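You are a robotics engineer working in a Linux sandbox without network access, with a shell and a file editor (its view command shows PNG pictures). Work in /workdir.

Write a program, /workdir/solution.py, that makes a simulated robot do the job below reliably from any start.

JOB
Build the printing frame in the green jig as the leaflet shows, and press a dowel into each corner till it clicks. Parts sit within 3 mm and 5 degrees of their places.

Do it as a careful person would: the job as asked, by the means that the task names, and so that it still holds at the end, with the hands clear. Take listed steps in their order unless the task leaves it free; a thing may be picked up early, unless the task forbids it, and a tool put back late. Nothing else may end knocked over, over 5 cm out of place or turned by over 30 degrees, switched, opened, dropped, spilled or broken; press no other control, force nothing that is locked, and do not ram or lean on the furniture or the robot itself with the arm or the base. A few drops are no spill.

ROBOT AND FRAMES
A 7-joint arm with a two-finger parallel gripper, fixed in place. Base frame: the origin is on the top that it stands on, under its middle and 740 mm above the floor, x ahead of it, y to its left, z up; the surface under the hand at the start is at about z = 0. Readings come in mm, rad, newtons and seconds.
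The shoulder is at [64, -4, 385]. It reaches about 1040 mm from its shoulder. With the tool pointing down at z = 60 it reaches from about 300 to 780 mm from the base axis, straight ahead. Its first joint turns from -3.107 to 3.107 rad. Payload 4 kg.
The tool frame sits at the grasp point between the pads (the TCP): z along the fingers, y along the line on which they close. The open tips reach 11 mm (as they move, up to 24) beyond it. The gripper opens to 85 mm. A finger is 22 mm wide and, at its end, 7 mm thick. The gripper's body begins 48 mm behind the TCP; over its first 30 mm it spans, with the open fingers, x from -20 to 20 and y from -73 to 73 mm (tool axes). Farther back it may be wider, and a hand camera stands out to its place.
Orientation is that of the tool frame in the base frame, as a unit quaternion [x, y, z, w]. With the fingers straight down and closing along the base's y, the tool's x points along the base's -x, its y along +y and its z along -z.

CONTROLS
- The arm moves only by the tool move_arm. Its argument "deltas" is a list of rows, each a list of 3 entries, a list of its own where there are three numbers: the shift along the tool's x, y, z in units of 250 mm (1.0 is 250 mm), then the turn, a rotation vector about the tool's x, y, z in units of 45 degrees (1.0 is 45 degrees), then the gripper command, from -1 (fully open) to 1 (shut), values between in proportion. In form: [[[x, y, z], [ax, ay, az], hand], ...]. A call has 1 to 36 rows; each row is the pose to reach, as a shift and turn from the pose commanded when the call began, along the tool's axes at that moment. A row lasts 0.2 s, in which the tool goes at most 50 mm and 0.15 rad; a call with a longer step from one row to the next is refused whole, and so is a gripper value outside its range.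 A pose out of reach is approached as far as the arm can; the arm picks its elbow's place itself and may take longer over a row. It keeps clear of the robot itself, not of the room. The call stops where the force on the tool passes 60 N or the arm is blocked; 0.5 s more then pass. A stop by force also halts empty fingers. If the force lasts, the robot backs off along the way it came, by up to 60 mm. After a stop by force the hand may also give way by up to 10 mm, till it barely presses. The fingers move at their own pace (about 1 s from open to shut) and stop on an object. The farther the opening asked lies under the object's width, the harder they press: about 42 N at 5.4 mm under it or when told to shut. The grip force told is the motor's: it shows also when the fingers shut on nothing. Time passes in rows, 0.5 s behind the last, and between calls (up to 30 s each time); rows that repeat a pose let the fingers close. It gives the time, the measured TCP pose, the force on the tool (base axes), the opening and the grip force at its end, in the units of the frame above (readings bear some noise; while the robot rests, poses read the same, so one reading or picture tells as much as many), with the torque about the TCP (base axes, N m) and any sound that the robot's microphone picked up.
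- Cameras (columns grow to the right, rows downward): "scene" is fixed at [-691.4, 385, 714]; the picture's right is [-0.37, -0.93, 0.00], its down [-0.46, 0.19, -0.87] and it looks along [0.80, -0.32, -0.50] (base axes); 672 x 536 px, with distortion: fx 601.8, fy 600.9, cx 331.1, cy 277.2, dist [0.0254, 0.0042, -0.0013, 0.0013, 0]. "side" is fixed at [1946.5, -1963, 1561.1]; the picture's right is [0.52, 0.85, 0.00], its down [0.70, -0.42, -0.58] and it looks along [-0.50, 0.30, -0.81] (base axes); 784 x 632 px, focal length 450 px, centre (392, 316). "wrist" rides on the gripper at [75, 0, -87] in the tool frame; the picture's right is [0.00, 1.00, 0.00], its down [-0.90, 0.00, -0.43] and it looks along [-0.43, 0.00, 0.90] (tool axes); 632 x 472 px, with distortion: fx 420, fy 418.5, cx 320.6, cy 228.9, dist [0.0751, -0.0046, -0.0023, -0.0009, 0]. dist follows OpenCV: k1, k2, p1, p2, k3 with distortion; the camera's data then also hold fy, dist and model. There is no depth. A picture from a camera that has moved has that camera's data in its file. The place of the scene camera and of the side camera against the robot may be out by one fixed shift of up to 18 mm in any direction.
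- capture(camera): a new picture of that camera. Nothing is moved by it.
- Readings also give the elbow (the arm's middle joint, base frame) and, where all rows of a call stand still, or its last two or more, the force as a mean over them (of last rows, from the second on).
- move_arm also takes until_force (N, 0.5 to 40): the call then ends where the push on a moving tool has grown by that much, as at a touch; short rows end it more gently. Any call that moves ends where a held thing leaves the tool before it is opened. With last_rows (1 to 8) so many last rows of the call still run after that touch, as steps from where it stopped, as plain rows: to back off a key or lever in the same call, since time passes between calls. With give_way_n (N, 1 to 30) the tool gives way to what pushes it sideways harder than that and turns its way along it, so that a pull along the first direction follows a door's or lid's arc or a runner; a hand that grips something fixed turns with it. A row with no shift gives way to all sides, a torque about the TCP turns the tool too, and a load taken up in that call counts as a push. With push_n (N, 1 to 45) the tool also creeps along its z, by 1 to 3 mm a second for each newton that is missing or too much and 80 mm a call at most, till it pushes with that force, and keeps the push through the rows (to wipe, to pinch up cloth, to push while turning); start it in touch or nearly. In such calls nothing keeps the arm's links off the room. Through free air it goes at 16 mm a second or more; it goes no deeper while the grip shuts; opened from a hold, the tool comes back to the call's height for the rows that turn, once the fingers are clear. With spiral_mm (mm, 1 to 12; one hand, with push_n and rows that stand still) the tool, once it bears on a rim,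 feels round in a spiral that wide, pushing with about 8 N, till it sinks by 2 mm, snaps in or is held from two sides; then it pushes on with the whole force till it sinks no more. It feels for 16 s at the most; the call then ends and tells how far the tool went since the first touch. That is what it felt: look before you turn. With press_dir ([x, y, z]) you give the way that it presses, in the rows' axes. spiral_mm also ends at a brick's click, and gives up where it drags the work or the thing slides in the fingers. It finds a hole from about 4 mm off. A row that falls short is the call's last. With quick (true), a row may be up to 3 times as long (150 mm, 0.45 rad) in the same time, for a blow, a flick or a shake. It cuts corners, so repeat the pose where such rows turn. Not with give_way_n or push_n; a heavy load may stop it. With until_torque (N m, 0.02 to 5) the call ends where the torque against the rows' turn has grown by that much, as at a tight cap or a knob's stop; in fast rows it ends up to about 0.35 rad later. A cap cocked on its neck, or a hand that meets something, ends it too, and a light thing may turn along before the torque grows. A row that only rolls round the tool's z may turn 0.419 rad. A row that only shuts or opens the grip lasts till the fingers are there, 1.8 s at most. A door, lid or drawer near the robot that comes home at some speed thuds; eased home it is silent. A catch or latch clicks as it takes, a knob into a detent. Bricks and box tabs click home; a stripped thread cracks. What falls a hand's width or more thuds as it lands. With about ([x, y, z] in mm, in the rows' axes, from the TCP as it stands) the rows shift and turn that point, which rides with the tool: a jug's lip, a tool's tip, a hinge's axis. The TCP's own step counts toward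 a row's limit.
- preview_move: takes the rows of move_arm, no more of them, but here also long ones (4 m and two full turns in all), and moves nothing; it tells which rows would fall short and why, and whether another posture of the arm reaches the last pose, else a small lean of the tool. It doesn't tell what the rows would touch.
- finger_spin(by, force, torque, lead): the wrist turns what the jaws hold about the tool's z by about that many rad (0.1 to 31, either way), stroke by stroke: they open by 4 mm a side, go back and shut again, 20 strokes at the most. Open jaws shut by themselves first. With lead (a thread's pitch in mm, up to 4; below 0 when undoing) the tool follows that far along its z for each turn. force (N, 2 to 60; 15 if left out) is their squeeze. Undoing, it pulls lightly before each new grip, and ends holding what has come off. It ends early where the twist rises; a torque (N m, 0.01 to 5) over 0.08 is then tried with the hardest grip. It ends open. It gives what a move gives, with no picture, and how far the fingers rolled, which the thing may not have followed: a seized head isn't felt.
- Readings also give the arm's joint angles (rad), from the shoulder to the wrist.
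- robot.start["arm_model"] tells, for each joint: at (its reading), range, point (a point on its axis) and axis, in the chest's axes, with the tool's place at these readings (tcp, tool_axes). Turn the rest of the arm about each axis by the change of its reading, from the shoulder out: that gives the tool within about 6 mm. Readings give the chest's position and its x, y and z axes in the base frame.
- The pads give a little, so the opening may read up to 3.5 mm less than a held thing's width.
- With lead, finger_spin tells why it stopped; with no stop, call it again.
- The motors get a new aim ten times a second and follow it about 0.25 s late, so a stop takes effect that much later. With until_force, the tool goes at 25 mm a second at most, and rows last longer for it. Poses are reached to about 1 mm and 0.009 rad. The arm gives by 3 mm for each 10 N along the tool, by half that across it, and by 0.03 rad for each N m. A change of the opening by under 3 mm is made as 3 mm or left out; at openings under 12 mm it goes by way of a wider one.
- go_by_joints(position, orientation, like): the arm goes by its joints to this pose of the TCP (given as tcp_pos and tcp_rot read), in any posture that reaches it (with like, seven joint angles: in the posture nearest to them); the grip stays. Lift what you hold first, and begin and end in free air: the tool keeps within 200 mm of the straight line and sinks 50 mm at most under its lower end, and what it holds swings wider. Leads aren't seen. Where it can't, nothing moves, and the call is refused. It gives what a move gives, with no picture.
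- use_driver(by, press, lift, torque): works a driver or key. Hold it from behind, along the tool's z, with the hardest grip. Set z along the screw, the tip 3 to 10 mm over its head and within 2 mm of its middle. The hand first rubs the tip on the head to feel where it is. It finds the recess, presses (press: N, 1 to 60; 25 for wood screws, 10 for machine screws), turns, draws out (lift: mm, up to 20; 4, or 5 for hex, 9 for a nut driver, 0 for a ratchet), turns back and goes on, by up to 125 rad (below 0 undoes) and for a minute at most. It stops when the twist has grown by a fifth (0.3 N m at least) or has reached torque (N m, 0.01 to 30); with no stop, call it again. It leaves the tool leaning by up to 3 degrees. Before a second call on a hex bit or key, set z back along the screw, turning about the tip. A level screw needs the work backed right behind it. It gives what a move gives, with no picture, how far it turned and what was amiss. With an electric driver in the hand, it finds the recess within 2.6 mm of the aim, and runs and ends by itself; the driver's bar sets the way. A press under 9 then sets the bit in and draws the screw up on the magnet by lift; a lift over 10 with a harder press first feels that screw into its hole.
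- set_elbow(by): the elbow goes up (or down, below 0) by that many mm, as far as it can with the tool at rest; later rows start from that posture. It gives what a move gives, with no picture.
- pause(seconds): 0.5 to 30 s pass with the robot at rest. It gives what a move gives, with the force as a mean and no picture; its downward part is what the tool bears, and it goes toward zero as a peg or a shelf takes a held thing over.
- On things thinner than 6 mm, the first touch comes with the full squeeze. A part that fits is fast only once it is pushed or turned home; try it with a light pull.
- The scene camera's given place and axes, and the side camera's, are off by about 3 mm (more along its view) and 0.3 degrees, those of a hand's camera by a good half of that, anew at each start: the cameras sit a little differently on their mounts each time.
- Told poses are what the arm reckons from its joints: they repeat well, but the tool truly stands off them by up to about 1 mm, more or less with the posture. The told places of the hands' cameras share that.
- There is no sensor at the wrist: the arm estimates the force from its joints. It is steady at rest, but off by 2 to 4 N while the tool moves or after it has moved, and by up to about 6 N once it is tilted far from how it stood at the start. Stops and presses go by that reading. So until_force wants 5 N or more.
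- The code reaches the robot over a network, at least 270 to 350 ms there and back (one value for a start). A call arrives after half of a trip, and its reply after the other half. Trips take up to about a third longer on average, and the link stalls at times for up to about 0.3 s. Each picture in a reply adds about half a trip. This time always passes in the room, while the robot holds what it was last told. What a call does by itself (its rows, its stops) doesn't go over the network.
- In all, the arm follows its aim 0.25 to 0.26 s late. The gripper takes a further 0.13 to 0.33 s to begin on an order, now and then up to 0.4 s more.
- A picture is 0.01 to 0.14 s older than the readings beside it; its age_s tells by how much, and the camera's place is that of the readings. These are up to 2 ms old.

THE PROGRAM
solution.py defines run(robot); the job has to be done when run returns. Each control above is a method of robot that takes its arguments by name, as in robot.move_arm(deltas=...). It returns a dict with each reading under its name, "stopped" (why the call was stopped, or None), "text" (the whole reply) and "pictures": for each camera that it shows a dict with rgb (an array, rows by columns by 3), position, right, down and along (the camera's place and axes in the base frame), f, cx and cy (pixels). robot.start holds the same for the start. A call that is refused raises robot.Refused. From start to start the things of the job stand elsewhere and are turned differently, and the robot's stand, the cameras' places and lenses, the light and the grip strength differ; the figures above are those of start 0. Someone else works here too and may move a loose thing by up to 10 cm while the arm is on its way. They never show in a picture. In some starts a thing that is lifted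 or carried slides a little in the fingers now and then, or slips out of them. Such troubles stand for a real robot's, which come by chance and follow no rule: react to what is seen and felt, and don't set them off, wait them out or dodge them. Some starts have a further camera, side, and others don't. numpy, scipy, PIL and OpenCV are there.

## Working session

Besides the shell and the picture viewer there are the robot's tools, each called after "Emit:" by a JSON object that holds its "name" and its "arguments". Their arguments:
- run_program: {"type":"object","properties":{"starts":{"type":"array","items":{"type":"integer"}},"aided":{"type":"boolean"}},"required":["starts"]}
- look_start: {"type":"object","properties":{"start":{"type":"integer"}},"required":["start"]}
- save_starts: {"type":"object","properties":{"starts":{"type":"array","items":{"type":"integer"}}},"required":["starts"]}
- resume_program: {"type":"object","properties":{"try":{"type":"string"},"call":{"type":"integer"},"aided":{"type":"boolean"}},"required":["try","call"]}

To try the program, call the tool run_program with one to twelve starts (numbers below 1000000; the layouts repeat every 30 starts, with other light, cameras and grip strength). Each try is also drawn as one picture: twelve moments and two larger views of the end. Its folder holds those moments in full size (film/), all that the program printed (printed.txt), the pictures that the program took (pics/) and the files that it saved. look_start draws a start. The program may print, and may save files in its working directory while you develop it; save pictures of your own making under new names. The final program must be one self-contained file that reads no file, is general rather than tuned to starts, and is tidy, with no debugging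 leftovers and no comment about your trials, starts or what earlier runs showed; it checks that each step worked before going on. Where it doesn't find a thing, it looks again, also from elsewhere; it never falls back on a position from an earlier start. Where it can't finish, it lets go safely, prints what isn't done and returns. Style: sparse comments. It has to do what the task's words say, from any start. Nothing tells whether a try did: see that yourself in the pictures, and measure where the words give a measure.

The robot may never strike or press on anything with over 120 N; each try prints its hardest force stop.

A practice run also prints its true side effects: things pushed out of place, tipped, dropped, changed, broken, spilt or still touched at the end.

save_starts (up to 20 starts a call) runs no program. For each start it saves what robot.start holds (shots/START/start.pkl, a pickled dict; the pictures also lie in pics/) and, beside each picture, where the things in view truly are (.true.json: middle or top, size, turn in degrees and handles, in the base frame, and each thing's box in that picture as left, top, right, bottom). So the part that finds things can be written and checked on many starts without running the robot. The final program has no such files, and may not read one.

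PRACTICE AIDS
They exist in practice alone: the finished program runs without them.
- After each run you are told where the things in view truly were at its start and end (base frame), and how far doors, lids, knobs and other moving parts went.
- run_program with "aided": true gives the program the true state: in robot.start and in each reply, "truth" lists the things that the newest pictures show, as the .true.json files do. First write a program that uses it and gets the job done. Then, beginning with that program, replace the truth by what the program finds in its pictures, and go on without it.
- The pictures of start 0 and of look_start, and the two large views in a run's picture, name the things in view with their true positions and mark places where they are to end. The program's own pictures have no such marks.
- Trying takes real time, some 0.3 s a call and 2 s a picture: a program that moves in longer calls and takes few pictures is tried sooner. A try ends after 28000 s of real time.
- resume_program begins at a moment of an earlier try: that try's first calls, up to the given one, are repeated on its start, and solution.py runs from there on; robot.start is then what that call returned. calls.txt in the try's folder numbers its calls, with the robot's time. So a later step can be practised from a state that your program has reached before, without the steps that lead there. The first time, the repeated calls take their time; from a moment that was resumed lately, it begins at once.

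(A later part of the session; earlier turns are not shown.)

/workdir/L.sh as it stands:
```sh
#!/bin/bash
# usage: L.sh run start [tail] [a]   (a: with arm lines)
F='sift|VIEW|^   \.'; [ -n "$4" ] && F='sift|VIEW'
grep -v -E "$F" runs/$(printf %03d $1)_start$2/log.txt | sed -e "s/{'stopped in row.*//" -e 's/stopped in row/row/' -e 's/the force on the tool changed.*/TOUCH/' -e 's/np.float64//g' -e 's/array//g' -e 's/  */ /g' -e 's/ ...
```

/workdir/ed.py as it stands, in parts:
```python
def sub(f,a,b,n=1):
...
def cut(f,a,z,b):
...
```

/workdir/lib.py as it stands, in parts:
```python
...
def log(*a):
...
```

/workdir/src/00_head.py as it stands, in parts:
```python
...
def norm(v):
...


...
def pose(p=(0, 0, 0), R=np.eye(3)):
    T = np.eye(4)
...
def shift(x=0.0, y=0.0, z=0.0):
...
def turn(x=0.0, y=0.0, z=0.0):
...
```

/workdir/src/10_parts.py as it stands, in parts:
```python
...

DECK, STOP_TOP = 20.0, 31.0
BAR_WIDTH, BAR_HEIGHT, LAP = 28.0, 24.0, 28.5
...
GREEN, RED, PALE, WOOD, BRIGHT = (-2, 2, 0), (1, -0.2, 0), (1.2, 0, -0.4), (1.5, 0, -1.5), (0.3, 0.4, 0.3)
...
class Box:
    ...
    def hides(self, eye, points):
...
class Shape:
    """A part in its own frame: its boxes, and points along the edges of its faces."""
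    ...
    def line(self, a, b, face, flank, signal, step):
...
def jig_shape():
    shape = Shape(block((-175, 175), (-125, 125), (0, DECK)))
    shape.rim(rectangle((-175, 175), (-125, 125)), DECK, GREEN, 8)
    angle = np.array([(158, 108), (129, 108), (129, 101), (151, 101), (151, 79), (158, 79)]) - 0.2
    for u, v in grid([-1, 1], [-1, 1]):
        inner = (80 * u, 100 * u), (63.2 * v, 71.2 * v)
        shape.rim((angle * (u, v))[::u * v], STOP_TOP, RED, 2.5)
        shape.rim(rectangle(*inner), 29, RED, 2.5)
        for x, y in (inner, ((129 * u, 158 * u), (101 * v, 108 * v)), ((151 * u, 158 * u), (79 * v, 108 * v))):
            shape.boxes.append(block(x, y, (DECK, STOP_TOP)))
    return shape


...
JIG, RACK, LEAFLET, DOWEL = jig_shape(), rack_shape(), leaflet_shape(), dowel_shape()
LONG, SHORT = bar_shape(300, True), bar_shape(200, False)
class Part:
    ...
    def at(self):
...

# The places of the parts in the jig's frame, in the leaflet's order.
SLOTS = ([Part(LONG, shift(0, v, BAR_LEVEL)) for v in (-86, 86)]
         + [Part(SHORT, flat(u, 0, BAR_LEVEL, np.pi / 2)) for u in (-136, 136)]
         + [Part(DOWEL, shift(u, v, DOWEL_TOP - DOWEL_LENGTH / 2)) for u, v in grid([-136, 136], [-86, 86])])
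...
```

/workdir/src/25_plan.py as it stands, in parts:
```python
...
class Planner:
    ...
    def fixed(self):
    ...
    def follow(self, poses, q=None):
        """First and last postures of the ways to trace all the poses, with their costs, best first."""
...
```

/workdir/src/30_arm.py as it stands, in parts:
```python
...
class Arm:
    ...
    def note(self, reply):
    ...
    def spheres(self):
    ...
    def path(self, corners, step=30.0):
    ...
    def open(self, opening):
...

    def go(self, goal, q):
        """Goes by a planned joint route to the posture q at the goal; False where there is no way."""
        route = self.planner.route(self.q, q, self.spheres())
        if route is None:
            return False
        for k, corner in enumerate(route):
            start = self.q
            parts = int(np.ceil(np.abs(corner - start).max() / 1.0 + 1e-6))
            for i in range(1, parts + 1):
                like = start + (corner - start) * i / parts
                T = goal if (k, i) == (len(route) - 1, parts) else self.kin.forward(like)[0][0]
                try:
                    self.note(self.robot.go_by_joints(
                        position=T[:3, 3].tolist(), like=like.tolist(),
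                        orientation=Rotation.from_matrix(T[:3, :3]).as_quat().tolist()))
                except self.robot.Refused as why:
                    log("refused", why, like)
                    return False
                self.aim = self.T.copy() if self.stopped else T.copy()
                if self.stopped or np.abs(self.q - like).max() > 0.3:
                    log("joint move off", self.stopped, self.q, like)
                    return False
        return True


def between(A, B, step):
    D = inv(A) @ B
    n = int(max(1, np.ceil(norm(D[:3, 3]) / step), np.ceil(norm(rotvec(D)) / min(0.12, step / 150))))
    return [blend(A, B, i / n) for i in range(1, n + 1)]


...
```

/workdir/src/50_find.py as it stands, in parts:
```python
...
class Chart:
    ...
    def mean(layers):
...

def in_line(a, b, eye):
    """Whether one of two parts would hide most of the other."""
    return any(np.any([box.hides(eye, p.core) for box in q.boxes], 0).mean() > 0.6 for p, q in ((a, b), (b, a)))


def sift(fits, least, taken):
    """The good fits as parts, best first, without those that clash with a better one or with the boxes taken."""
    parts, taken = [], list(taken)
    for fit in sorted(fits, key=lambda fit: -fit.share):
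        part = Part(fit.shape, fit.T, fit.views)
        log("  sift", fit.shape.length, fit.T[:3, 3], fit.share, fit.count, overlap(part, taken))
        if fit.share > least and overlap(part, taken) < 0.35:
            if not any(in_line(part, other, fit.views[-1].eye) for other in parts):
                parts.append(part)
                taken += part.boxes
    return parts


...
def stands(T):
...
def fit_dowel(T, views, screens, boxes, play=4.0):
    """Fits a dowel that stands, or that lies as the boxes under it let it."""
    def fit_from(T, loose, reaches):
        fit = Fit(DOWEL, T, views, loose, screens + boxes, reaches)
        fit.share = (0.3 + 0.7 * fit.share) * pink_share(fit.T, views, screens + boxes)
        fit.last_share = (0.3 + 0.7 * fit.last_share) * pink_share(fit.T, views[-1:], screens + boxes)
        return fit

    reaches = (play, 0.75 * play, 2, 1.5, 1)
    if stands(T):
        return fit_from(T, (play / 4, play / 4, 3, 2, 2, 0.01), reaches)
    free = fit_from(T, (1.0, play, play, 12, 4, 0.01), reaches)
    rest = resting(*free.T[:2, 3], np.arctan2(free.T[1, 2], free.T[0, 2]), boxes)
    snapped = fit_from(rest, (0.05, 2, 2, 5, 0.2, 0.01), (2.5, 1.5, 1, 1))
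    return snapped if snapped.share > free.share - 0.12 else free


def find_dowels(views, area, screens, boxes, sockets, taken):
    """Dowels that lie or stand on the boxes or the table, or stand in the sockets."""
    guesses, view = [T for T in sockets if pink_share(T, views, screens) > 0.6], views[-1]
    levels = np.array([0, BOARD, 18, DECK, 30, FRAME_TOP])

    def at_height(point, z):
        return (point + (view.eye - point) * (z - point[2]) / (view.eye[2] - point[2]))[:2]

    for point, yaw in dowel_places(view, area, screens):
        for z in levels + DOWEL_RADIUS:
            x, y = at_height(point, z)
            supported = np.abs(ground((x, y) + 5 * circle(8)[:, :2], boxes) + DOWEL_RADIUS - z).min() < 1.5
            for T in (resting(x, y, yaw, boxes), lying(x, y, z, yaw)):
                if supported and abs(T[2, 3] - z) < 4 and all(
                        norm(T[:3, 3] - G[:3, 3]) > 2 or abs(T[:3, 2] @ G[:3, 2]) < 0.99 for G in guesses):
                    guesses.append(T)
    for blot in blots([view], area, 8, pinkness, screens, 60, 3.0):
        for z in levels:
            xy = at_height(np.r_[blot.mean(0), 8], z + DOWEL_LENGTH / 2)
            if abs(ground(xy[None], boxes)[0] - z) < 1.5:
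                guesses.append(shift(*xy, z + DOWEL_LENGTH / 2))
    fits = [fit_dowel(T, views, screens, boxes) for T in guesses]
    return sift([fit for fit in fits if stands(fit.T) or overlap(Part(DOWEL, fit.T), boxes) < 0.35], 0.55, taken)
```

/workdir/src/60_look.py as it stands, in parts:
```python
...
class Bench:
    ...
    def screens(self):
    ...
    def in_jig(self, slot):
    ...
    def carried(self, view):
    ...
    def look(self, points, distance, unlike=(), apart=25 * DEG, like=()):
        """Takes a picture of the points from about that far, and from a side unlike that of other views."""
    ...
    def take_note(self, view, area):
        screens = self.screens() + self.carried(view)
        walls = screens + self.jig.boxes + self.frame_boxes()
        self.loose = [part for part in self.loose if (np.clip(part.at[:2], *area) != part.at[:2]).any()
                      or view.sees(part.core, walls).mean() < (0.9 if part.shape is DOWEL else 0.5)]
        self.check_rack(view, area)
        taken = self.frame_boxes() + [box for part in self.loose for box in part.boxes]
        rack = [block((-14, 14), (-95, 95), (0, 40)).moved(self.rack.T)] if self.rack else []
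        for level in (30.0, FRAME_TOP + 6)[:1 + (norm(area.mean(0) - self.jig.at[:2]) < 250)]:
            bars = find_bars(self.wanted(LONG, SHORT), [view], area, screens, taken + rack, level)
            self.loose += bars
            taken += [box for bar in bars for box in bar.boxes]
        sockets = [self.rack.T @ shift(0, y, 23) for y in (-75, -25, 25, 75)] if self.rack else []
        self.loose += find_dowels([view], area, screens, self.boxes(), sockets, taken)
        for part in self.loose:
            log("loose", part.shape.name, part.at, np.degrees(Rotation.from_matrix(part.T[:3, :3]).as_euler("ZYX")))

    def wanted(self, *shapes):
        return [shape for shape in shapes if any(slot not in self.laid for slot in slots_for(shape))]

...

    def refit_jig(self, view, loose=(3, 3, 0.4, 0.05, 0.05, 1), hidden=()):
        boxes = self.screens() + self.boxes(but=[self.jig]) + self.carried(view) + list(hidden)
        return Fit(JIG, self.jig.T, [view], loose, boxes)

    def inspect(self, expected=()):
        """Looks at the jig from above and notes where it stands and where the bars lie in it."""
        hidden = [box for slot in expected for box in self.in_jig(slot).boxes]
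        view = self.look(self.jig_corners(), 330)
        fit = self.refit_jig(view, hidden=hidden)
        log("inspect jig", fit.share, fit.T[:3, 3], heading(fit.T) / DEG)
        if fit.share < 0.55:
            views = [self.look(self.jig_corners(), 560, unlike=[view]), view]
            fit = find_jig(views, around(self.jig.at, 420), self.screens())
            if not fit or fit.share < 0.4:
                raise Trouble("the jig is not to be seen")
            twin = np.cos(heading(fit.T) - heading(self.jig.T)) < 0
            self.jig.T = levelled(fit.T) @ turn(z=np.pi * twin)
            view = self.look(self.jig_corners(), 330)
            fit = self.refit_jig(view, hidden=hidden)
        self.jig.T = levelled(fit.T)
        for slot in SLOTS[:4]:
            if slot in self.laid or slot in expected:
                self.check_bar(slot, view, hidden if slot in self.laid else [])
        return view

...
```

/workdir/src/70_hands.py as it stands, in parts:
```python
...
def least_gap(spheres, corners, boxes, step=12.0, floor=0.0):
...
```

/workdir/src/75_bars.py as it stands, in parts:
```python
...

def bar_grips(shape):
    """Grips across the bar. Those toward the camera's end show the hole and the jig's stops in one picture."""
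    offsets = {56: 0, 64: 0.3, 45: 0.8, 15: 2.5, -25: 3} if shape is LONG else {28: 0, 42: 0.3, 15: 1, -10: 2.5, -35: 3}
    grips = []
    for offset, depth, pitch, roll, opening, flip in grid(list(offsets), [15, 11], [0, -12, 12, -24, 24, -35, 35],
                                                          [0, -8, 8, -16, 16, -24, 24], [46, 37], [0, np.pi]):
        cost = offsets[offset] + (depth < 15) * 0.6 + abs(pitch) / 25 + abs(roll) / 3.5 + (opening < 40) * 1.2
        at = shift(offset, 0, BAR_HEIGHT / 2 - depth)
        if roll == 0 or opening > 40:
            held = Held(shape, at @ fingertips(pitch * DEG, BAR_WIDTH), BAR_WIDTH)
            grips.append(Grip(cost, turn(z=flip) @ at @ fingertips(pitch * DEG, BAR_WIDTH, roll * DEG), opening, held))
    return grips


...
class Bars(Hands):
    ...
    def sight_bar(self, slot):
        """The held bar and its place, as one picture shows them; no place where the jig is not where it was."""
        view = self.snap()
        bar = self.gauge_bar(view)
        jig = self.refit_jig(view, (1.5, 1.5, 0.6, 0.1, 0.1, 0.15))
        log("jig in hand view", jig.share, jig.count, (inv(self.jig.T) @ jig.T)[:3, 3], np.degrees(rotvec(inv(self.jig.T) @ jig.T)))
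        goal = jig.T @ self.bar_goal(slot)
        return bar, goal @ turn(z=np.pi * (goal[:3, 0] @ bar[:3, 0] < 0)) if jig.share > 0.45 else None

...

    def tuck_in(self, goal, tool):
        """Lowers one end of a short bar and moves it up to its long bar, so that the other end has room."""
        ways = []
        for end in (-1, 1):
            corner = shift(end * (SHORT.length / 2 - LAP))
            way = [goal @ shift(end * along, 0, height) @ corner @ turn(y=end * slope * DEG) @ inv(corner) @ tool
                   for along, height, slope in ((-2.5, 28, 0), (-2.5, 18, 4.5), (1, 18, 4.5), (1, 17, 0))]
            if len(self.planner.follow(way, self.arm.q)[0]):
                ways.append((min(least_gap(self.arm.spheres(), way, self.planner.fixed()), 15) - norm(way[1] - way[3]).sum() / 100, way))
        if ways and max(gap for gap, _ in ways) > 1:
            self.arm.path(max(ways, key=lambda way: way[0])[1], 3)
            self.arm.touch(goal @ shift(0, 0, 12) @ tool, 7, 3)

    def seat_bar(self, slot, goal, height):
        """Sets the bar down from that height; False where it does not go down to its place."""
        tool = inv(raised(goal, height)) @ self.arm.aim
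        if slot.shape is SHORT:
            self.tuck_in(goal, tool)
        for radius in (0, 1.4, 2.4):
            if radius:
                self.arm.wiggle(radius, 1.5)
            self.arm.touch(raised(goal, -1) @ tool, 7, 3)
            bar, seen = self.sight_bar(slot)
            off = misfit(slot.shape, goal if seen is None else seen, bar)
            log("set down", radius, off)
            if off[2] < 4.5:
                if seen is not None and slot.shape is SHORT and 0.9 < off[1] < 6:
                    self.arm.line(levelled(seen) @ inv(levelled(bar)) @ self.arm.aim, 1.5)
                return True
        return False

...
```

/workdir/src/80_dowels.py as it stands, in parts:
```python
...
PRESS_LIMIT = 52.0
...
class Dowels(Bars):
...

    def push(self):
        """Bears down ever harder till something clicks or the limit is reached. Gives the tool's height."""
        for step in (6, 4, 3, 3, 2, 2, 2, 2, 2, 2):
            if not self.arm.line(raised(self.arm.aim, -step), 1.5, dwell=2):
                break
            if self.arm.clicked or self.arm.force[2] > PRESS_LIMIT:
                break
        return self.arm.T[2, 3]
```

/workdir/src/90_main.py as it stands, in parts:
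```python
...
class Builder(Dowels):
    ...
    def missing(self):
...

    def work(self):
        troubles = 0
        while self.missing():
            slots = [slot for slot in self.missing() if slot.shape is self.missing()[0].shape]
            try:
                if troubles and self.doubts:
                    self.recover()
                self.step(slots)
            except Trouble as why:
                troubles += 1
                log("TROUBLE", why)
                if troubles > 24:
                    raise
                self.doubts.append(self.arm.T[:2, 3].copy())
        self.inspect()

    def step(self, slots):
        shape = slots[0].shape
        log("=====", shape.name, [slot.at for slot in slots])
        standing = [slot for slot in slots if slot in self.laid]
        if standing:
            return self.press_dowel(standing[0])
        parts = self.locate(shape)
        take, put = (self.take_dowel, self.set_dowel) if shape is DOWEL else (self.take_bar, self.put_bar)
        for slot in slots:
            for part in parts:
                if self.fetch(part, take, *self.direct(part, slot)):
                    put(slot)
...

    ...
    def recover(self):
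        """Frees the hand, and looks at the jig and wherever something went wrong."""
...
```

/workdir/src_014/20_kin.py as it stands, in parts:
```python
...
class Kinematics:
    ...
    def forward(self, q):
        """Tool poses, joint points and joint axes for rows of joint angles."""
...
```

```bash
cd /workdir; ./L.sh 18 12 3000 a | awk '/STATE/{f=1} f' | grep -v -E '^check|^rack fit|^inspect' | cut -c1-150 | grep -m1 -B32 -A22 "did not close"; grep -n -m1 -B12 "did not close" runs/018_start12/log.txt | grep VIEW
```

```text
STATE bars call 146
 . 288.70 [477. 287.1 292.4] [0.01 0.02 -1.] F [-2. -0.5 1.2] w 85.20 
 . 291.50 [619.8 239.9 253.4] [0.02 -0. -1.] F [-2.6 -0.3 -0.7] w 85.20 
loose dowel [506.46 357.12 5.] [-91.92 89.97 -178.89]
loose dowel [653.84 163.04 16.68] [0.17 7.75 2.56]
loose dowel [582.93 326.14 11.] [-48.68 89.97 -179.77]
loose dowel [653.32 158.53 9.11] [95.93 75.97 1.56]
loose dowel [549.22 184.47 11.] [-17.23 89.98 -179.16]
===== dowel [([-136. , -86. , 40.5]), ([-136. , 86. , 40.5]), ([136. , -86. , 40.5]), ([136. , 86. , 40.5])]
choose [506.46 357.12 5.] None
choose [549.22 184.47 11.] None
choose [582.93 326.14 11.] ((1.6), (0.0), 10.0, (26.0), ([-0.75, -0. , 27.6]), ([-0.46, 0.53, -0.71]), 1)
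 . 295.00 [619.7 239.9 253.4] [0.02 -0. -1.] F [-2.7 -0.2 -0.5] w 45.10 
 . 298.60 [609.3 265.1 206.] [-0.19 0.15 -0.97] F [-1.8 1.3 0.8] w 45.10 
 . 302.30 [600.2 291.4 158.6] [-0.36 0.34 -0.87] F [-2.6 1.9 0.3] w 45.10 
 . 305.90 [595.4 312. 110.9] [-0.47 0.53 -0.71] F [-3.3 0.6 1.8] w 45.10 
hover fit 0.89 0.88 [583.04 324.81 11.] [0.11 -1.33 0.] [-0.03 -0.02 -0.07]
 . 308.00 [595.5 312. 111.2] [-0.47 0.53 -0.71] F [-2.9 1. 1.2] w 26.40 
 . 309.40 [595.9 310.7 63.7] [-0.47 0.54 -0.7] F [-2.6 1.1 2.3] w 26.40 
 . 310.90 [595.6 310.7 48.] [-0.47 0.53 -0.71] F [-3.7 0.5 2.5] w 26.40 
 . 312.30 [595.2 310.6 34.7] [-0.47 0.53 -0.71] F [-4. 2.4 2.] w 26.40 
 . 314.60 [596. 310.5 30.5] [-0.47 0.53 -0.71] F [-4.3 1.8 4.1] w 26.40 row 6: TOUCH
 . 316.40 [596.1 310.5 30.5] [-0.47 0.53 -0.71] F [-4.9 2.2 2.9] w 26.40 row 3: TOUCH
touch at True [0.61 -0. -0.56] 0.31
 . 318.10 [595.4 310.4 30.8] [-0.47 0.53 -0.71] F [-4.5 2.4 1.7] w 0.00 
TROUBLE the fingers did not close on the dowel
 . 319.10 [596.4 310.6 34.] [-0.47 0.53 -0.71] F [-3.5 1. 1.3] w 0.00 
 . 321.20 [595.3 310.5 108.4] [-0.46 0.53 -0.71] F [-2.9 0.7 1.5] w 0.00 
 . 323.50 [595.2 310.6 108.9] [-0.47 0.53 -0.71] F [-3.4 0.3 1.2] w 85.20 
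 . 326.80 [471.7 340.2 219.8] [-0.33 0.2 -0.92] F [-2.1 0.1 1.3] w 85.20 
 . 330.10 [326.6 277.1 331.1] [0. 0.02 -1.] F [-1.5 2.1 -1.4] w 85.20 
loose dowel [506.46 357.12 5.] [-91.92 89.97 -178.89]
loose dowel [653.84 163.04 16.68] [0.17 7.75 2.56]
loose dowel [583.04 324.81 11.] [-48.79 89.93 -179.81]
loose dowel [653.32 158.53 9.11] [95.93 75.97 1.56]
loose dowel [550.82 183.02 10.83] [161.5 81.38 0.5]
 . 333.60 [470.1 303.8 316.4] [-0.08 0.11 -0.99] F [-1.4 0. -0.1] w 85.20 
 . 335.90 [613.4 269.7 303.] [-0.11 0.26 -0.96] F [-2.9 1.9 -0.4] w 85.20 
loose dowel [549.46 183.12 11.] [160.98 90. -0.75]
loose dowel [612.32 231.83 11.] [131.12 90. -0.26]
loose dowel [651.95 162.18 18.1] [-0.07 -6.43 1.21]
loose dowel [506.65 355.94 5.] [-92.74 90. -179.54]
loose dowel [611.51 235.05 24.22] [-0.06 6.69 -0.96]
===== dowel [([-136. , -86. , 40.5]), ([-136. , 86. , 40.5]), ([136. , -86. , 40.5]), ([136. , 86. , 40.5])]
choose [506.65 355.94 5.] None
choose [549.46 183.12 11.] None
choose [611.51 235.05 24.22] ((1.5), (0.5), 10.0, (26.0), ([-3.25, -0. , 30.04]), ([0.4 , -0.01, -0.92]), 4)
 . 342.50 [613.3 269.9 303.1] [-0.11 0.26 -0.96] F [-3.2 2.1 -0.1] w 45.10 
412-VIEW 43 [595.57 311.97 110.99] axis [-0.46  0.54 -0.71] w 45.10
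```

```bash
cd /workdir; cat ed.py; cat > e1.py <<'E'
from ed import *
# deck
sub('10_parts.py','DECK, STOP_TOP = 20.0, 31.0','DECK, STOP_TOP = 21.0, 31.0')
sub('10_parts.py','(-125, 125)), DECK, GREEN, 8)','(-125, 125)), DECK - 1, GREEN, 8)')
sub('10_parts.py','''# The places of the parts''','''def joined(parts):
    """One shape made of several parts."""
    shape = Shape(*[box for part in parts for box in part.boxes])
    for part in parts:
        edges = part.shape.edges.copy()
        edges[:, :4] = edges[:, :4] @ part.T[:3, :3].T
        edges[:, 0] += part.at
        shape.edges = np.r_[shape.edges, edges]
        shape.outline, shape.worth = np.r_[shape.outline, part.shape.outline], np.r_[shape.worth, part.shape.worth]
    return shape


# The places of the parts''')
# joint moves
cut('30_arm.py','    def go(self, goal, q):','def between(','''    def go(self, goal, q):
        """Goes by a planned joint route to the posture q at the goal; False where there is no way."""
        route = self.planner.route(self.q, q, self.spheres())
        if route is None:
            return False
        poses = list(self.kin.forward(route)[0][:-1]) + [goal]
        return all(self.swing(self.q, corner, T) for corner, T in zip(route, poses))

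    def swing(self, start, q, T):
        """A straight joint move, in parts where it is long or the robot refuses it whole."""
        size = np.abs(q - start).max()
        if size < 1.1:
            try:
                self.note(self.robot.go_by_joints(position=T[:3, 3].tolist(), like=q.tolist(),
                                                  orientation=Rotation.from_matrix(T[:3, :3]).as_quat().tolist()))
            except self.robot.Refused as why:
                log("refused", why, size, q)
                if size < 0.15:
                    return self.line(T) and np.abs(self.q - q).max() < 0.3
            else:
                self.aim = self.T.copy() if self.stopped else T.copy()
                return not self.stopped and np.abs(self.q - q).max() < 0.3
        half = (start + q) / 2
        return self.swing(start, half, self.kin.forward(half)[0][0]) and self.swing(half, q, T)


''')
# dowel ghosts
cut('50_find.py','def in_line(','def sift(','''def in_line(a, b, eye):
    """Whether most of one of two parts shows in front of or behind the other."""
    return any(np.any([box.hides(eye, 2 * p.core - eye) for box in q.boxes], 0).mean() > 0.6 for p, q in ((a, b), (b, a)))


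''')
sub('50_find.py','return fit_from(T, (play / 4, play / 4, 3, 2, 2, 0.01), reaches)','return fit_from(pose(T[:3, 3]), (play / 2, play / 2, 1.5, 2, 2, 0.01), reaches)')
sub('50_find.py','''    fits = [fit_dowel(T, views, screens, boxes) for T in guesses]
''','''    fits = [fit_dowel(T, views, screens, boxes) for T in guesses]
    for fit in fits:
        if stands(fit.T):
            fit.share += 0.05 if len(views) == 1 else -0.15
''')
sub('50_find.py','''    """Dowels that lie or stand on the boxes or the table, or stand in the sockets."""''','''    """Dowels that lie or stand on the boxes or the table, or stand in the sockets.

    In a single view a lying dowel can look like a standing one; in doubt it is then given as standing.
    """''')
sub('60_look.py','''        sockets = [self.rack.T @ shift(0, y, 23) for y in (-75, -25, 25, 75)] if self.rack else []
        self.loose += find_dowels([view], area, screens, self.boxes(), sockets, taken)
''','''        dowels = self.spot_dowels([view], area, screens, taken)
        upright = [dowel.at for dowel in dowels if stands(dowel.T)]
        if upright:
            log("upright", upright)
            dowels = self.spot_dowels([self.look(upright, 260, [view], 40 * DEG), view], area, screens, taken)
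        self.loose += dowels
''')
sub('60_look.py','''    def wanted(self, *shapes):''','''    def spot_dowels(self, views, area, screens, taken):
        sockets = [self.rack.T @ shift(0, y, 23) for y in (-75, -25, 25, 75)] if self.rack else []
        in_frame = [self.in_jig(slot) for slot in self.laid if slot.shape is DOWEL]
        return [dowel for dowel in find_dowels(views, area, screens, self.boxes(), sockets, taken)
                if not any(in_line(dowel, other, views[-1].eye) for other in in_frame)]

    def wanted(self, *shapes):''')
cut('60_look.py','    def refit_jig(','    def inspect(','''    def refit_jig(self, view, hidden):
        boxes = self.screens() + self.boxes(but=[self.jig]) + self.carried(view) + hidden
        return Fit(JIG, self.jig.T, [view], (3, 3, 0.4, 0.05, 0.05, 1), boxes)

''')
s=open('src/60_look.py').read().replace('self.refit_jig(view, hidden=hidden)','self.refit_jig(view, hidden)'); open('src/60_look.py','w').write(s)
sub('75_bars.py','''        jig = self.refit_jig(view, (1.5, 1.5, 0.6, 0.1, 0.1, 0.15))
''','''        work = joined([Part(JIG, np.eye(4)), *self.laid.values()])
        jig = Fit(work, self.jig.T, [view], (1.2, 1.2, 0.6, 0.1, 0.1, 0.15), self.screens() + self.carried(view),
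                  (4, 2.5, 1.5, 1, 1))
''')
cut('75_bars.py','    def tuck_in(','    def seat_bar(','''    def tuck_in(self, goal, tool):
        """Brings a short bar down between the long ones: one end first and up to its long bar, so that the other has room."""
        outward, ways = np.sign(goal[:2, 1] @ (goal[:2, 3] - self.jig.at[:2])), []
        for end in (-1, 1):
            shoulder = shift(end * (SHORT.length / 2 - LAP))
            way = [goal @ shift(end * along, outward * aside, height) @ shoulder @ turn(y=end * slope * DEG)
                   @ inv(shoulder) @ tool for along, aside, height, slope in TUCK]
            if len(self.planner.follow(way, self.arm.q)[0]):
                gap = min(least_gap(self.arm.spheres(), way, self.planner.fixed()), 15)
                ways.append((gap - norm((way[1] - way[3])[:3, 3]) / 100, way))
        if ways and max(gap for gap, _ in ways) > 1:
            self.arm.path(max(ways, key=lambda way: way[0])[1], 2)

''')
sub('75_bars.py','''def bar_grips(shape):''','''# A short bar's way in: along, outward, height of the lower shoulder, slope in degrees.
TUCK = [(-2.5, 1.5, 18, 3), (-2.5, 1.5, 6, 4.5), (2, 1.5, 6, 4.5), (2, 1.5, 5, 0), (0.3, 1.5, 4, 0), (0, 0, 3, 0)]


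def bar_grips(shape):''')
cut('80_dowels.py','    def push(self):',None,'''    def push(self):
        """Bears down ever harder, giving way sideways, till something clicks or the limit is reached."""
        start, rest = self.arm.T[:3, 3], self.arm.force
        for step in (6, 4, 3, 3) + (2,) * 10:
            aside = (0.2 * (self.arm.force - rest) + 0.4 * (start - self.arm.T[:3, 3])) * (1, 1, 0)
            if not self.arm.line(pose(aside - step * UP) @ self.arm.aim, 1.5, dwell=2):
                break
            if self.arm.clicked or self.arm.force[2] > PRESS_LIMIT:
                break
        return self.arm.T[2, 3]
''')
cut('90_main.py','    def work(self):','    def step(','''    def work(self):
        troubles = [0] * len(SLOTS)
        while self.missing():
            slots = [slot for slot in self.missing() if slot.shape is self.missing()[0].shape]
            try:
                if self.doubts:
                    self.recover()
                self.step(slots)
            except Trouble as why:
                log("TROUBLE", why)
                troubles[len(self.missing()) - 1] += 1
                if max(troubles) > 10:
                    raise
                self.doubts.append(self.arm.T[:2, 3].copy())
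        self.inspect()

''')
E
python3 e1.py; cp main_dev.py solution.py; python3 -c "exec(open('lib.py').read())"
```

```text
def sub(f,a,b,n=1):
    f='/workdir/src/'+f; s=open(f).read(); assert a in s,(f,a); open(f,'w').write(s.replace(a,b,n))
def cut(f,a,z,b):
    f='/workdir/src/'+f; s=open(f).read(); i=s.index(a); j=s.index(z,i) if z else len(s); open(f,'w').write(s[:i]+b+s[j:])
```

```bash
cd /workdir; python3 - <<'E'
from ed import *
sub('50_find.py','''        if stands(fit.T):
            fit.share += 0.05 if len(views) == 1 else -0.15
''','''        fit.share += 0.05 * (stands(fit.T) and len(views) == 1)
''')
E
nproc
```

```text
2
```

Emit:
{"name": "run_program", "arguments": {"starts": [0,2,3,4,5,6,20,29]}}

```text
start 0: the program ran to its end; ended at 1175 s after 591 calls; force stops 0; side effects: fr long1 is still touched; picture: runs/021_start0/film.png
truly, at the start (base frame, mm): frame jig middle [258.0, 201.0, 16.0], turned -88.0 degrees; long frame bar middle [-39.0, 315.0, 18.0], turned 91.0 degrees; short frame bar middle [596.0, 247.0, 18.0], turned 95.0 degrees; long frame bar middle [27.0, 316.0, 18.0], turned 91.0 degrees; short frame bar middle [658.0, 253.0, 18.0], turned 95.0 degrees; beech dowel middle [513.0, 187.0, 11.0], turned 178.0 degrees; beech dowel middle [540.0, 345.0, 11.0], turned 34.0 degrees; beech dowel middle [559.0, 133.0, 11.0], turned 63.0 degrees; beech dowel middle [557.0, 174.0, 11.0], turned 1.0 degrees; frame leaflet middle [331.0, 508.0, 133.0], turned -2.0 degrees; dowel board middle [595.0, 247.0, 9.0], turned 5.0 degrees
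truly, at the end (base frame, mm): frame jig middle [258.0, 201.0, 16.0], turned -88.0 degrees; long frame bar middle [-39.0, 315.0, 18.0], turned 91.0 degrees; short frame bar middle [596.0, 247.0, 18.0], turned 95.0 degrees; long frame bar middle [344.0, 205.0, 100.0], turned 93.0 degrees; short frame bar middle [658.0, 253.0, 18.0], turned 95.0 degrees; beech dowel middle [513.0, 187.0, 11.0], turned 178.0 degrees; beech dowel middle [540.0, 345.0, 11.0], turned 34.0 degrees; beech dowel middle [559.0, 133.0, 11.0], turned 63.0 degrees; frame leaflet middle [331.0, 508.0, 133.0], turned -2.0 degrees; dowel board middle [595.0, 247.0, 9.0], turned 5.0 degrees; long bar board middle [-6.0, 316.0, 3.0], turned 1.0 degrees
Stopped: the long bar did not go into its place
missing 8 troubles ['the long bar did not go into its place', 'the long bar did not go into its place', 'the long bar did not go into its place', 'the long bar did not go into its place', 'the long bar did not go into its place', 'the long bar did not go into its place'] 11 real 1159 s

start 2: the program ran to its end; ended at 1523 s after 682 calls; force stops 0; side effects: fr long1 is still touched; picture: runs/021_start2/film.png
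truly, at the start (base frame, mm): frame jig middle [435.0, -25.0, 16.0], turned -45.0 degrees; long frame bar middle [234.0, 237.0, 18.0], turned 50.0 degrees; short frame bar middle [676.0, -196.0, 18.0], turned 42.0 degrees; long frame bar middle [285.0, 195.0, 18.0], turned 50.0 degrees; short frame bar middle [708.0, -251.0, 18.0], turned 50.0 degrees; long bar board middle [260.0, 216.0, 3.0], turned -40.0 degrees; frame leaflet middle [655.0, 148.0, 133.0], turned -41.0 degrees
truly, at the end (base frame, mm): frame jig middle [435.0, -25.0, 16.0], turned -45.0 degrees; long frame bar middle [234.0, 237.0, 18.0], turned 50.0 degrees; short frame bar middle [676.0, -196.0, 18.0], turned 42.0 degrees; long frame bar middle [503.0, 44.0, 292.0], turned -135.0 degrees; short frame bar middle [708.0, -251.0, 18.0], turned 50.0 degrees; beech dowel middle [580.0, -168.0, 11.0], turned -35.0 degrees; beech dowel middle [612.0, -303.0, 11.0], turned 18.0 degrees; beech dowel middle [534.0, -192.0, 5.0], turned 139.0 degrees; frame leaflet middle [655.0, 148.0, 133.0], turned -41.0 degrees; dowel board middle [659.0, -211.0, 9.0], turned -40.0 degrees; long bar board middle [260.0, 216.0, 3.0], turned -40.0 degrees
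Stopped: the long bar did not go into its place
missing 8 troubles ['the long bar did not go into its place', 'the long bar did not go into its place', 'the long bar did not go into its place', 'the long bar did not go into its place', 'the long bar did not go into its place', 'the long bar did not go into its place'] 11 real 1571 s

start 3: the program ran to its end; ended at 1574 s after 737 calls; force stops 0; side effects: fr long1 is still touched; picture: runs/021_start3/film.png
truly, at the start (base frame, mm): frame jig middle [351.0, 223.0, 16.0], turned 77.0 degrees; long frame bar middle [6.0, 330.0, 18.0], turned 81.0 degrees; short frame bar middle [622.0, 280.0, 18.0], turned 86.0 degrees; long frame bar middle [71.0, 320.0, 18.0], turned 81.0 degrees; short frame bar middle [670.0, 174.0, 18.0], turned 94.0 degrees
truly, at the end (base frame, mm): frame jig middle [351.0, 223.0, 16.0], turned 77.0 degrees; long frame bar middle [6.0, 330.0, 18.0], turned 81.0 degrees; short frame bar middle [622.0, 280.0, 18.0], turned 86.0 degrees; long frame bar middle [502.0, 158.0, 254.0], turned 157.0 degrees; short frame bar middle [670.0, 174.0, 18.0], turned 94.0 degrees; beech dowel middle [577.0, 274.0, 11.0], turned -8.0 degrees; beech dowel middle [525.0, 375.0, 5.0], turned -179.0 degrees; beech dowel middle [665.0, 368.0, 11.0], turned -90.0 degrees; dowel board middle [621.0, 280.0, 9.0], turned -4.0 degrees
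Stopped: the long bar did not go into its place
missing 8 troubles ['the long bar did not go into its place', 'the long bar did not go into its place', 'the long bar did not go into its place', 'the long bar did not go into its place', 'the long bar did not go into its place', 'the long bar did not go into its place'] 11 real 1587 s

start 4: the program ran to its end; ended at 1038 s after 497 calls; force stops 0; side effects: fr long0 is still touched; picture: runs/021_start4/film.png
truly, at the start (base frame, mm): frame jig middle [325.0, 290.0, 16.0], turned 0.0 degrees; long frame bar middle [-7.0, 337.0, 18.0], turned 82.0 degrees; short frame bar middle [651.0, 216.0, 18.0], turned 107.0 degrees; long frame bar middle [59.0, 328.0, 18.0], turned 82.0 degrees; short frame bar middle [699.0, 341.0, 18.0], turned -97.0 degrees; beech dowel middle [705.0, 216.0, 11.0], turned 51.0 degrees; beech dowel middle [510.0, 190.0, 5.0], turned 10.0 degrees; beech dowel middle [571.0, 326.0, 5.0], turned 110.0 degrees; beech dowel middle [613.0, 221.0, 11.0], turned 105.0 degrees; dowel board middle [650.0, 216.0, 9.0], turned 17.0 degrees; frame leaflet middle [365.0, 541.0, 133.0], turned -2.0 degrees
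truly, at the end (base frame, mm): frame jig middle [325.0, 290.0, 16.0], turned 0.0 degrees; long frame bar middle [326.0, 380.0, 291.0], turned -90.0 degrees; short frame bar middle [651.0, 216.0, 18.0], turned 107.0 degrees; long frame bar middle [331.0, 287.0, 33.0], turned 9.0 degrees; short frame bar middle [699.0, 341.0, 18.0], turned -97.0 degrees; beech dowel middle [510.0, 190.0, 5.0], turned 10.0 degrees; beech dowel middle [571.0, 326.0, 5.0], turned 110.0 degrees; beech dowel middle [613.0, 221.0, 11.0], turned 105.0 degrees; frame leaflet middle [365.0, 541.0, 133.0], turned -2.0 degrees; long bar board middle [26.0, 333.0, 3.0], turned -8.0 degrees
truly, parts that move: brown mailer front wall turns from 90 (shut) to 0 (open) degrees: 0 at the start, 0 to 0 on the way, 0 at the end; brown mailer right front ear turns from 90 (shut) to 0 (open) degrees: -0 at the start, -0 to -0 on the way, -0 at the end
Stopped: there is no place to put the long bar down
missing 8 troubles ['the long bar did not go into its place', 'the long bar did not go into its place', 'the long bar did not go into its place', 'the long bar did not go into its place', 'the long bar did not go into its place', 'the long bar did not go into its place'] 11 real 1043 s

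start 5: the program ran to its end; ended at 2179 s after 1031 calls; force stops 1, the hardest at 60 N; side effects: none; picture: runs/021_start5/film.png
truly, at the start (base frame, mm): frame jig middle [506.0, -95.0, 16.0], turned -45.0 degrees; long frame bar middle [308.0, 154.0, 18.0], turned 43.0 degrees; short frame bar middle [713.0, -302.0, 18.0], turned 43.0 degrees; long frame bar middle [353.0, 106.0, 18.0], turned 43.0 degrees; short frame bar middle [755.0, -347.0, 18.0], turned 43.0 degrees; beech dowel middle [721.0, -174.0, 11.0], turned -49.0 degrees; beech dowel middle [771.0, -199.0, 11.0], turned -105.0 degrees; long bar board middle [330.0, 130.0, 3.0], turned -47.0 degrees; frame leaflet middle [747.0, 53.0, 133.0], turned -43.0 degrees
truly, at the end (base frame, mm): frame jig middle [506.0, -96.0, 16.0], turned -45.0 degrees; long frame bar middle [445.0, -156.0, 33.0], turned -45.0 degrees; short frame bar middle [410.0, 1.0, 33.0], turned 45.0 degrees; long frame bar middle [567.0, -35.0, 33.0], turned 135.0 degrees; short frame bar middle [602.0, -191.0, 33.0], turned 45.0 degrees; beech dowel middle [663.0, -131.0, 41.0], turned -140.0 degrees; beech dowel middle [349.0, -59.0, 41.0], turned -36.0 degrees; beech dowel middle [541.0, -252.0, 41.0], turned 78.0 degrees; beech dowel middle [471.0, 61.0, 41.0], turned 126.0 degrees; frame leaflet middle [747.0, 53.0, 133.0], turned -43.0 degrees; dowel board middle [714.0, -299.0, 9.0], turned -47.0 degrees; long bar board middle [330.0, 130.0, 3.0], turned -47.0 degrees
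missing 0 troubles ['the long bar did not go into its place', 'the long bar did not go into its place', 'the long bar did not go into its place', 'the long bar did not go into its place', 'the long bar did not go into its place', 'the long bar did not go into its place'] 14 real 2330 s

start 6: the program ran to its end; ended at 1333 s after 623 calls; force stops 0; side effects: fr long1 is still touched; picture: runs/021_start6/film.png
truly, at the start (base frame, mm): frame jig middle [325.0, 290.0, 16.0], turned 0.0 degrees; long frame bar middle [-12.0, 417.0, 18.0], turned -69.0 degrees; short frame bar middle [609.0, 315.0, 18.0], turned 94.0 degrees; long frame bar middle [85.0, 322.0, 18.0], turned 90.0 degrees; short frame bar middle [692.0, 301.0, 18.0], turned 88.0 degrees; beech dowel middle [578.0, 176.0, 5.0], turned -83.0 degrees; beech dowel middle [524.0, 257.0, 8.0], turned 117.0 degrees; beech dowel middle [522.0, 283.0, 5.0], turned -171.0 degrees; long bar board middle [52.0, 322.0, 3.0], turned 0.0 degrees; frame leaflet middle [380.0, 581.0, 133.0], turned -5.0 degrees
truly, at the end (base frame, mm): frame jig middle [325.0, 290.0, 16.0], turned 0.0 degrees; long frame bar middle [-12.0, 417.0, 18.0], turned -69.0 degrees; short frame bar middle [609.0, 315.0, 18.0], turned 94.0 degrees; long frame bar middle [324.0, 195.0, 297.0], turned 90.0 degrees; short frame bar middle [692.0, 301.0, 18.0], turned 88.0 degrees; beech dowel middle [578.0, 176.0, 5.0], turned -83.0 degrees; beech dowel middle [524.0, 257.0, 8.0], turned 117.0 degrees; beech dowel middle [522.0, 283.0, 5.0], turned -171.0 degrees; beech dowel middle [543.0, 389.0, 11.0], turned -5.0 degrees; frame leaflet middle [380.0, 581.0, 133.0], turned -5.0 degrees; long bar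 board middle [52.0, 322.0, 3.0], turned 0.0 degrees; dowel board middle [629.0, 303.0, 9.0], turned -2.0 degrees
Stopped: the long bar did not go into its place
missing 8 troubles ['the long bar did not go into its place', 'the long bar did not go into its place', 'the long bar did not go into its place', 'the long bar did not go into its place', 'the long bar did not go into its place', 'the long bar did not go into its place'] 11 real 1386 s

start 20: the program ran to its end; ended at 1533 s after 722 calls; force stops 0; side effects: none; picture: runs/021_start20/film.png
truly, at the start (base frame, mm): frame jig middle [375.0, 290.0, 16.0], turned 0.0 degrees; long frame bar middle [38.0, 351.0, 18.0], turned 91.0 degrees; short frame bar middle [746.0, 330.0, 18.0], turned 11.0 degrees; long frame bar middle [104.0, 352.0, 18.0], turned 91.0 degrees; short frame bar middle [747.0, 164.0, 18.0], turned -85.0 degrees; beech dowel middle [607.0, 256.0, 23.0], turned -90.0 degrees; beech dowel middle [658.0, 261.0, 11.0], turned -41.0 degrees; beech dowel middle [623.0, 390.0, 11.0], turned -119.0 degrees; frame leaflet middle [402.0, 536.0, 133.0], turned -1.0 degrees; long bar board middle [71.0, 351.0, 3.0], turned 1.0 degrees
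truly, at the end (base frame, mm): frame jig middle [374.0, 290.0, 16.0], turned 0.0 degrees; long frame bar middle [375.0, 376.0, 33.0], turned 180.0 degrees; short frame bar middle [239.0, 290.0, 33.0], turned -90.0 degrees; long frame bar middle [374.0, 204.0, 33.0], turned 180.0 degrees; short frame bar middle [511.0, 291.0, 33.0], turned -90.0 degrees; beech dowel middle [238.0, 205.0, 41.0], turned -68.0 degrees; beech dowel middle [511.0, 376.0, 40.0], turned 54.0 degrees; beech dowel middle [239.0, 376.0, 41.0], turned -30.0 degrees; beech dowel middle [510.0, 204.0, 41.0], turned 163.0 degrees; frame leaflet middle [402.0, 536.0, 133.0], turned -1.0 degrees; dowel board middle [678.0, 272.0, 9.0], turned -7.0 degrees; long bar board middle [71.0, 351.0, 3.0], turned 1.0 degrees
truly, parts that move: brown mailer front wall turns from 90 (shut) to 0 (open) degrees: 0 at the start, 0 to 0 on the way, 0 at the end
missing 0 troubles ['the long bar slipped out of the fingers', 'the long bar did not go into its place', 'the long bar did not go into its place', 'the long bar did not go into its place', 'the long bar did not go into its place', 'the short bar is not where it was'] 11 real 1508 s

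start 29: the program ran to its end; ended at 1470 s after 645 calls; force stops 0; side effects: fr long1 is still touched; picture: runs/021_start29/film.png
truly, at the start (base frame, mm): frame jig middle [369.0, 250.0, 16.0], turned -86.0 degrees; long frame bar middle [-12.0, 347.0, 18.0], turned 74.0 degrees; short frame bar middle [626.0, 285.0, 18.0], turned 90.0 degrees; long frame bar middle [52.0, 329.0, 18.0], turned 74.0 degrees; short frame bar middle [688.0, 285.0, 18.0], turned 90.0 degrees; beech dowel middle [519.0, 239.0, 5.0], turned 152.0 degrees; beech dowel middle [547.0, 177.0, 11.0], turned 35.0 degrees; beech dowel middle [528.0, 407.0, 5.0], turned 133.0 degrees; beech dowel middle [560.0, 360.0, 23.0], turned 90.0 degrees; dowel board middle [625.0, 285.0, 9.0], turned 0.0 degrees
truly, at the end (base frame, mm): frame jig middle [369.0, 250.0, 16.0], turned -86.0 degrees; long frame bar middle [-12.0, 347.0, 18.0], turned 74.0 degrees; short frame bar middle [626.0, 285.0, 18.0], turned 90.0 degrees; long frame bar middle [464.0, 250.0, 293.0], turned -180.0 degrees; short frame bar middle [688.0, 285.0, 18.0], turned 90.0 degrees; beech dowel middle [528.0, 407.0, 5.0], turned 133.0 degrees; dowel board middle [625.0, 285.0, 9.0], turned 0.0 degrees; frame leaflet middle [437.0, 568.0, 133.0], turned -3.0 degrees
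Stopped: the long bar did not go into its place
missing 8 troubles ['the long bar did not go into its place', 'the long bar did not go into its place', 'the long bar did not go into its place', 'the long bar did not go into its place', 'the long bar did not go into its place', 'the long bar did not go into its place'] 11 real 1529 s
```

```bash
cd /workdir; ./L.sh 21 0 9000 | sed -n '/===== long/,$p' | grep -v -E '^loose|^rack|^inspect' | cut -c1-120 | head -30;  ./L.sh 21 6 9000 | sed -n '/===== long/,$p' | grep -v -E '^loose|^rack|^inspect' | cut -c1-120 | head -20
```

```text
===== long bar [([0. , -86. , 32.9]), ([0. , 86. , 32.9])]
choose [27.12 316.55 20.89] ((1.1), (0.0), 28.0, (46.0), ([-56. , 0. , 20.84]), ([-0.01, 0.01, -1.]), 1)
hover fit 0.89 0.97 [26.37 316.22 19.3] [-0.75 -0.33 -1.6] [-0.58 -0.02 0.04]
gauge 0.90 66 [0.37 0.42 3.15] [-0.36 -0.12 -2.] [-0.41 0.44 0.12]
gauge 1.00 71 [0.1 0.29 0.71] [0.1 0.17 0.05] [0.05 -0.25 -0.04]
gauge 0.97 67 [0.01 0.06 0.53] [0.01 0.05 0.43] [-0.1 0.04 -0.01]
jig in hand view 0.25 5 [0.39 0.18 -0.01] [-0. 0. 0.02]
gauge 1.00 80 [0.77 0.48 16.96] [0.31 0.14 -5.33] [0.41 -4.45 -0.12]
gauge 0.99 79 [0.01 0.05 1.] [-0.01 -0.03 -0.45] [0.1 -0.21 0.01]
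gauge 1.00 80 [0.07 0.06 0.63] [0.07 0.06 0.48] [-0.07 0.06 0.]
jig in hand view 0.20 4 [0.69 0.09 -0.02] [0. 0. 0.02]
gauge 1.00 90 [1.36 0.14 22.48] [0.57 0.01 -7.08] [0.16 -5.89 -0.04]
TROUBLE the long bar did not go into its place
===== long bar [([0. , -86. , 32.9]), ([0. , 86. , 32.9])]
choose [257.95 200.28 32.97] ((1.1), (0.0), 28.0, (46.0), ([-56. , 0. , 20.84]), ([0. , -0.01, -1.]), 1)
hover fit 1.00 0.99 [257.92 200.31 34.31] [-0.03 0.03 1.34] [0.28 0.16 0.09]
gauge 1.00 64 [0.25 0.85 1.52] [0.25 0.35 -0.76] [0.08 0.29 -0.19]
gauge 1.00 62 [0.02 0.06 0.25] [0.02 -0.03 -0.16] [0.02 -0.03 0.01]
gauge 1.00 62 [0.01 0.07 0.78] [0. 0.06 0.52] [-0.09 0.1 -0.]
jig in hand view 0.30 6 [0.39 -0.14 0.32] [-0.01 -0.01 0.07]
gauge 1.00 62 [0.01 0.21 0.74] [-0.01 -0.11 -0.52] [0.03 -0.08 0.04]
gauge 1.00 63 [0.16 0.1 6.39] [0.09 0.08 -1.71] [-0.03 -1.79 -0.01]
jig in hand view 0.25 5 [0.25 0.3 -0.07] [0. 0. 0.]
gauge 1.00 81 [0.34 0.24 14.79] [-0.01 -0.1 -4.82] [0.07 -3.81 0.06]
gauge 1.00 81 [0.02 0.07 0.77] [0.02 -0.03 -0.35] [0.02 -0.16 0.01]
gauge 1.01 79 [0.04 0.08 0.67] [0.04 0.07 0.48] [-0.02 0.08 -0.]
jig in hand view 0.15 3 [0.5 0.46 0.07] [-0. 0. 0.05]
TROUBLE the long bar did not go into its place
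===== long bar [([0. , -86. , 32.9]), ([0. , 86. , 32.9])]
choose [258.44 199.03 33.14] ((1.0), (0.0), 28.0, (46.0), ([-56. , 0. , 20.84]), ([0., 0., -1.]), 1)
===== long bar [([0. , -86. , 32.9]), ([0. , 86. , 32.9])]
choose [86.52 320.16 35.2] ((1.1), (0.0), 28.0, (46.0), ([-56. , 0. , 20.84]), ([-0.03, -0.04, -1.]), 1)
hover fit 0.81 0.87 [84.21 322.69 18.77] [-2.3 2.53 -16.43] [2.48 -1.71 -0.37]
choose [84.21 322.69 18.77] ((1.1), (0.0), 28.0, (46.0), ([-56. , 0. , 20.84]), ([-0., 0., -1.]), 1)
hover fit 0.93 1.00 [84.11 322.45 18.56] [-0.1 -0.25 -0.2] [-0.13 0.02 0.]
gauge 0.90 58 [0.33 0.4 1.54] [-0.33 -0.39 -0.85] [-0.22 0.26 -0.01]
gauge 1.00 64 [0.12 0.18 2.71] [0.12 0.11 1.63] [0. 0.41 0.03]
gauge 1.00 66 [0.01 0.05 0.32] [0.01 0.04 -0.15] [0.16 -0.07 -0.01]
jig in hand view 0.30 6 [0.17 -0.83 0.38] [-0.01 -0.02 0.05]
gauge 1.00 66 [0.01 0.17 0.45] [0.01 -0.08 -0.18] [-0.15 -0.11 0.03]
gauge 0.81 59 [0.01 0.1 0.91] [0. 0.06 -0.32] [0.11 -0.23 -0.02]
jig in hand view 0.30 6 [0.3 -0.42 0.45] [-0.01 -0.02 0.08]
gauge 1.00 66 [0. 0.14 0.77] [-0. -0.07 0.27] [-0.12 0.19 0.03]
gauge 0.92 63 [0.01 0.06 0.25] [-0.01 0.04 -0.1] [0.13 -0.06 -0.01]
jig in hand view 0.30 6 [0.39 -0.39 0.44] [-0.01 -0.02 0.08]
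gauge 0.81 59 [0. 0.01 0.77] [0. -0.01 -0.26] [-0.08 -0.2 -0.]
gauge 0.81 59 [0. 0.05 0.07] [0. 0.03 0.02] [0.11 0.02 -0.01]
jig in hand view 0.30 6 [0.14 -0.48 0.46] [-0.01 -0.02 0.07]
TROUBLE the long bar did not go into its place
===== long bar [([0. , -86. , 32.9]), ([0. , 86. , 32.9])]
```

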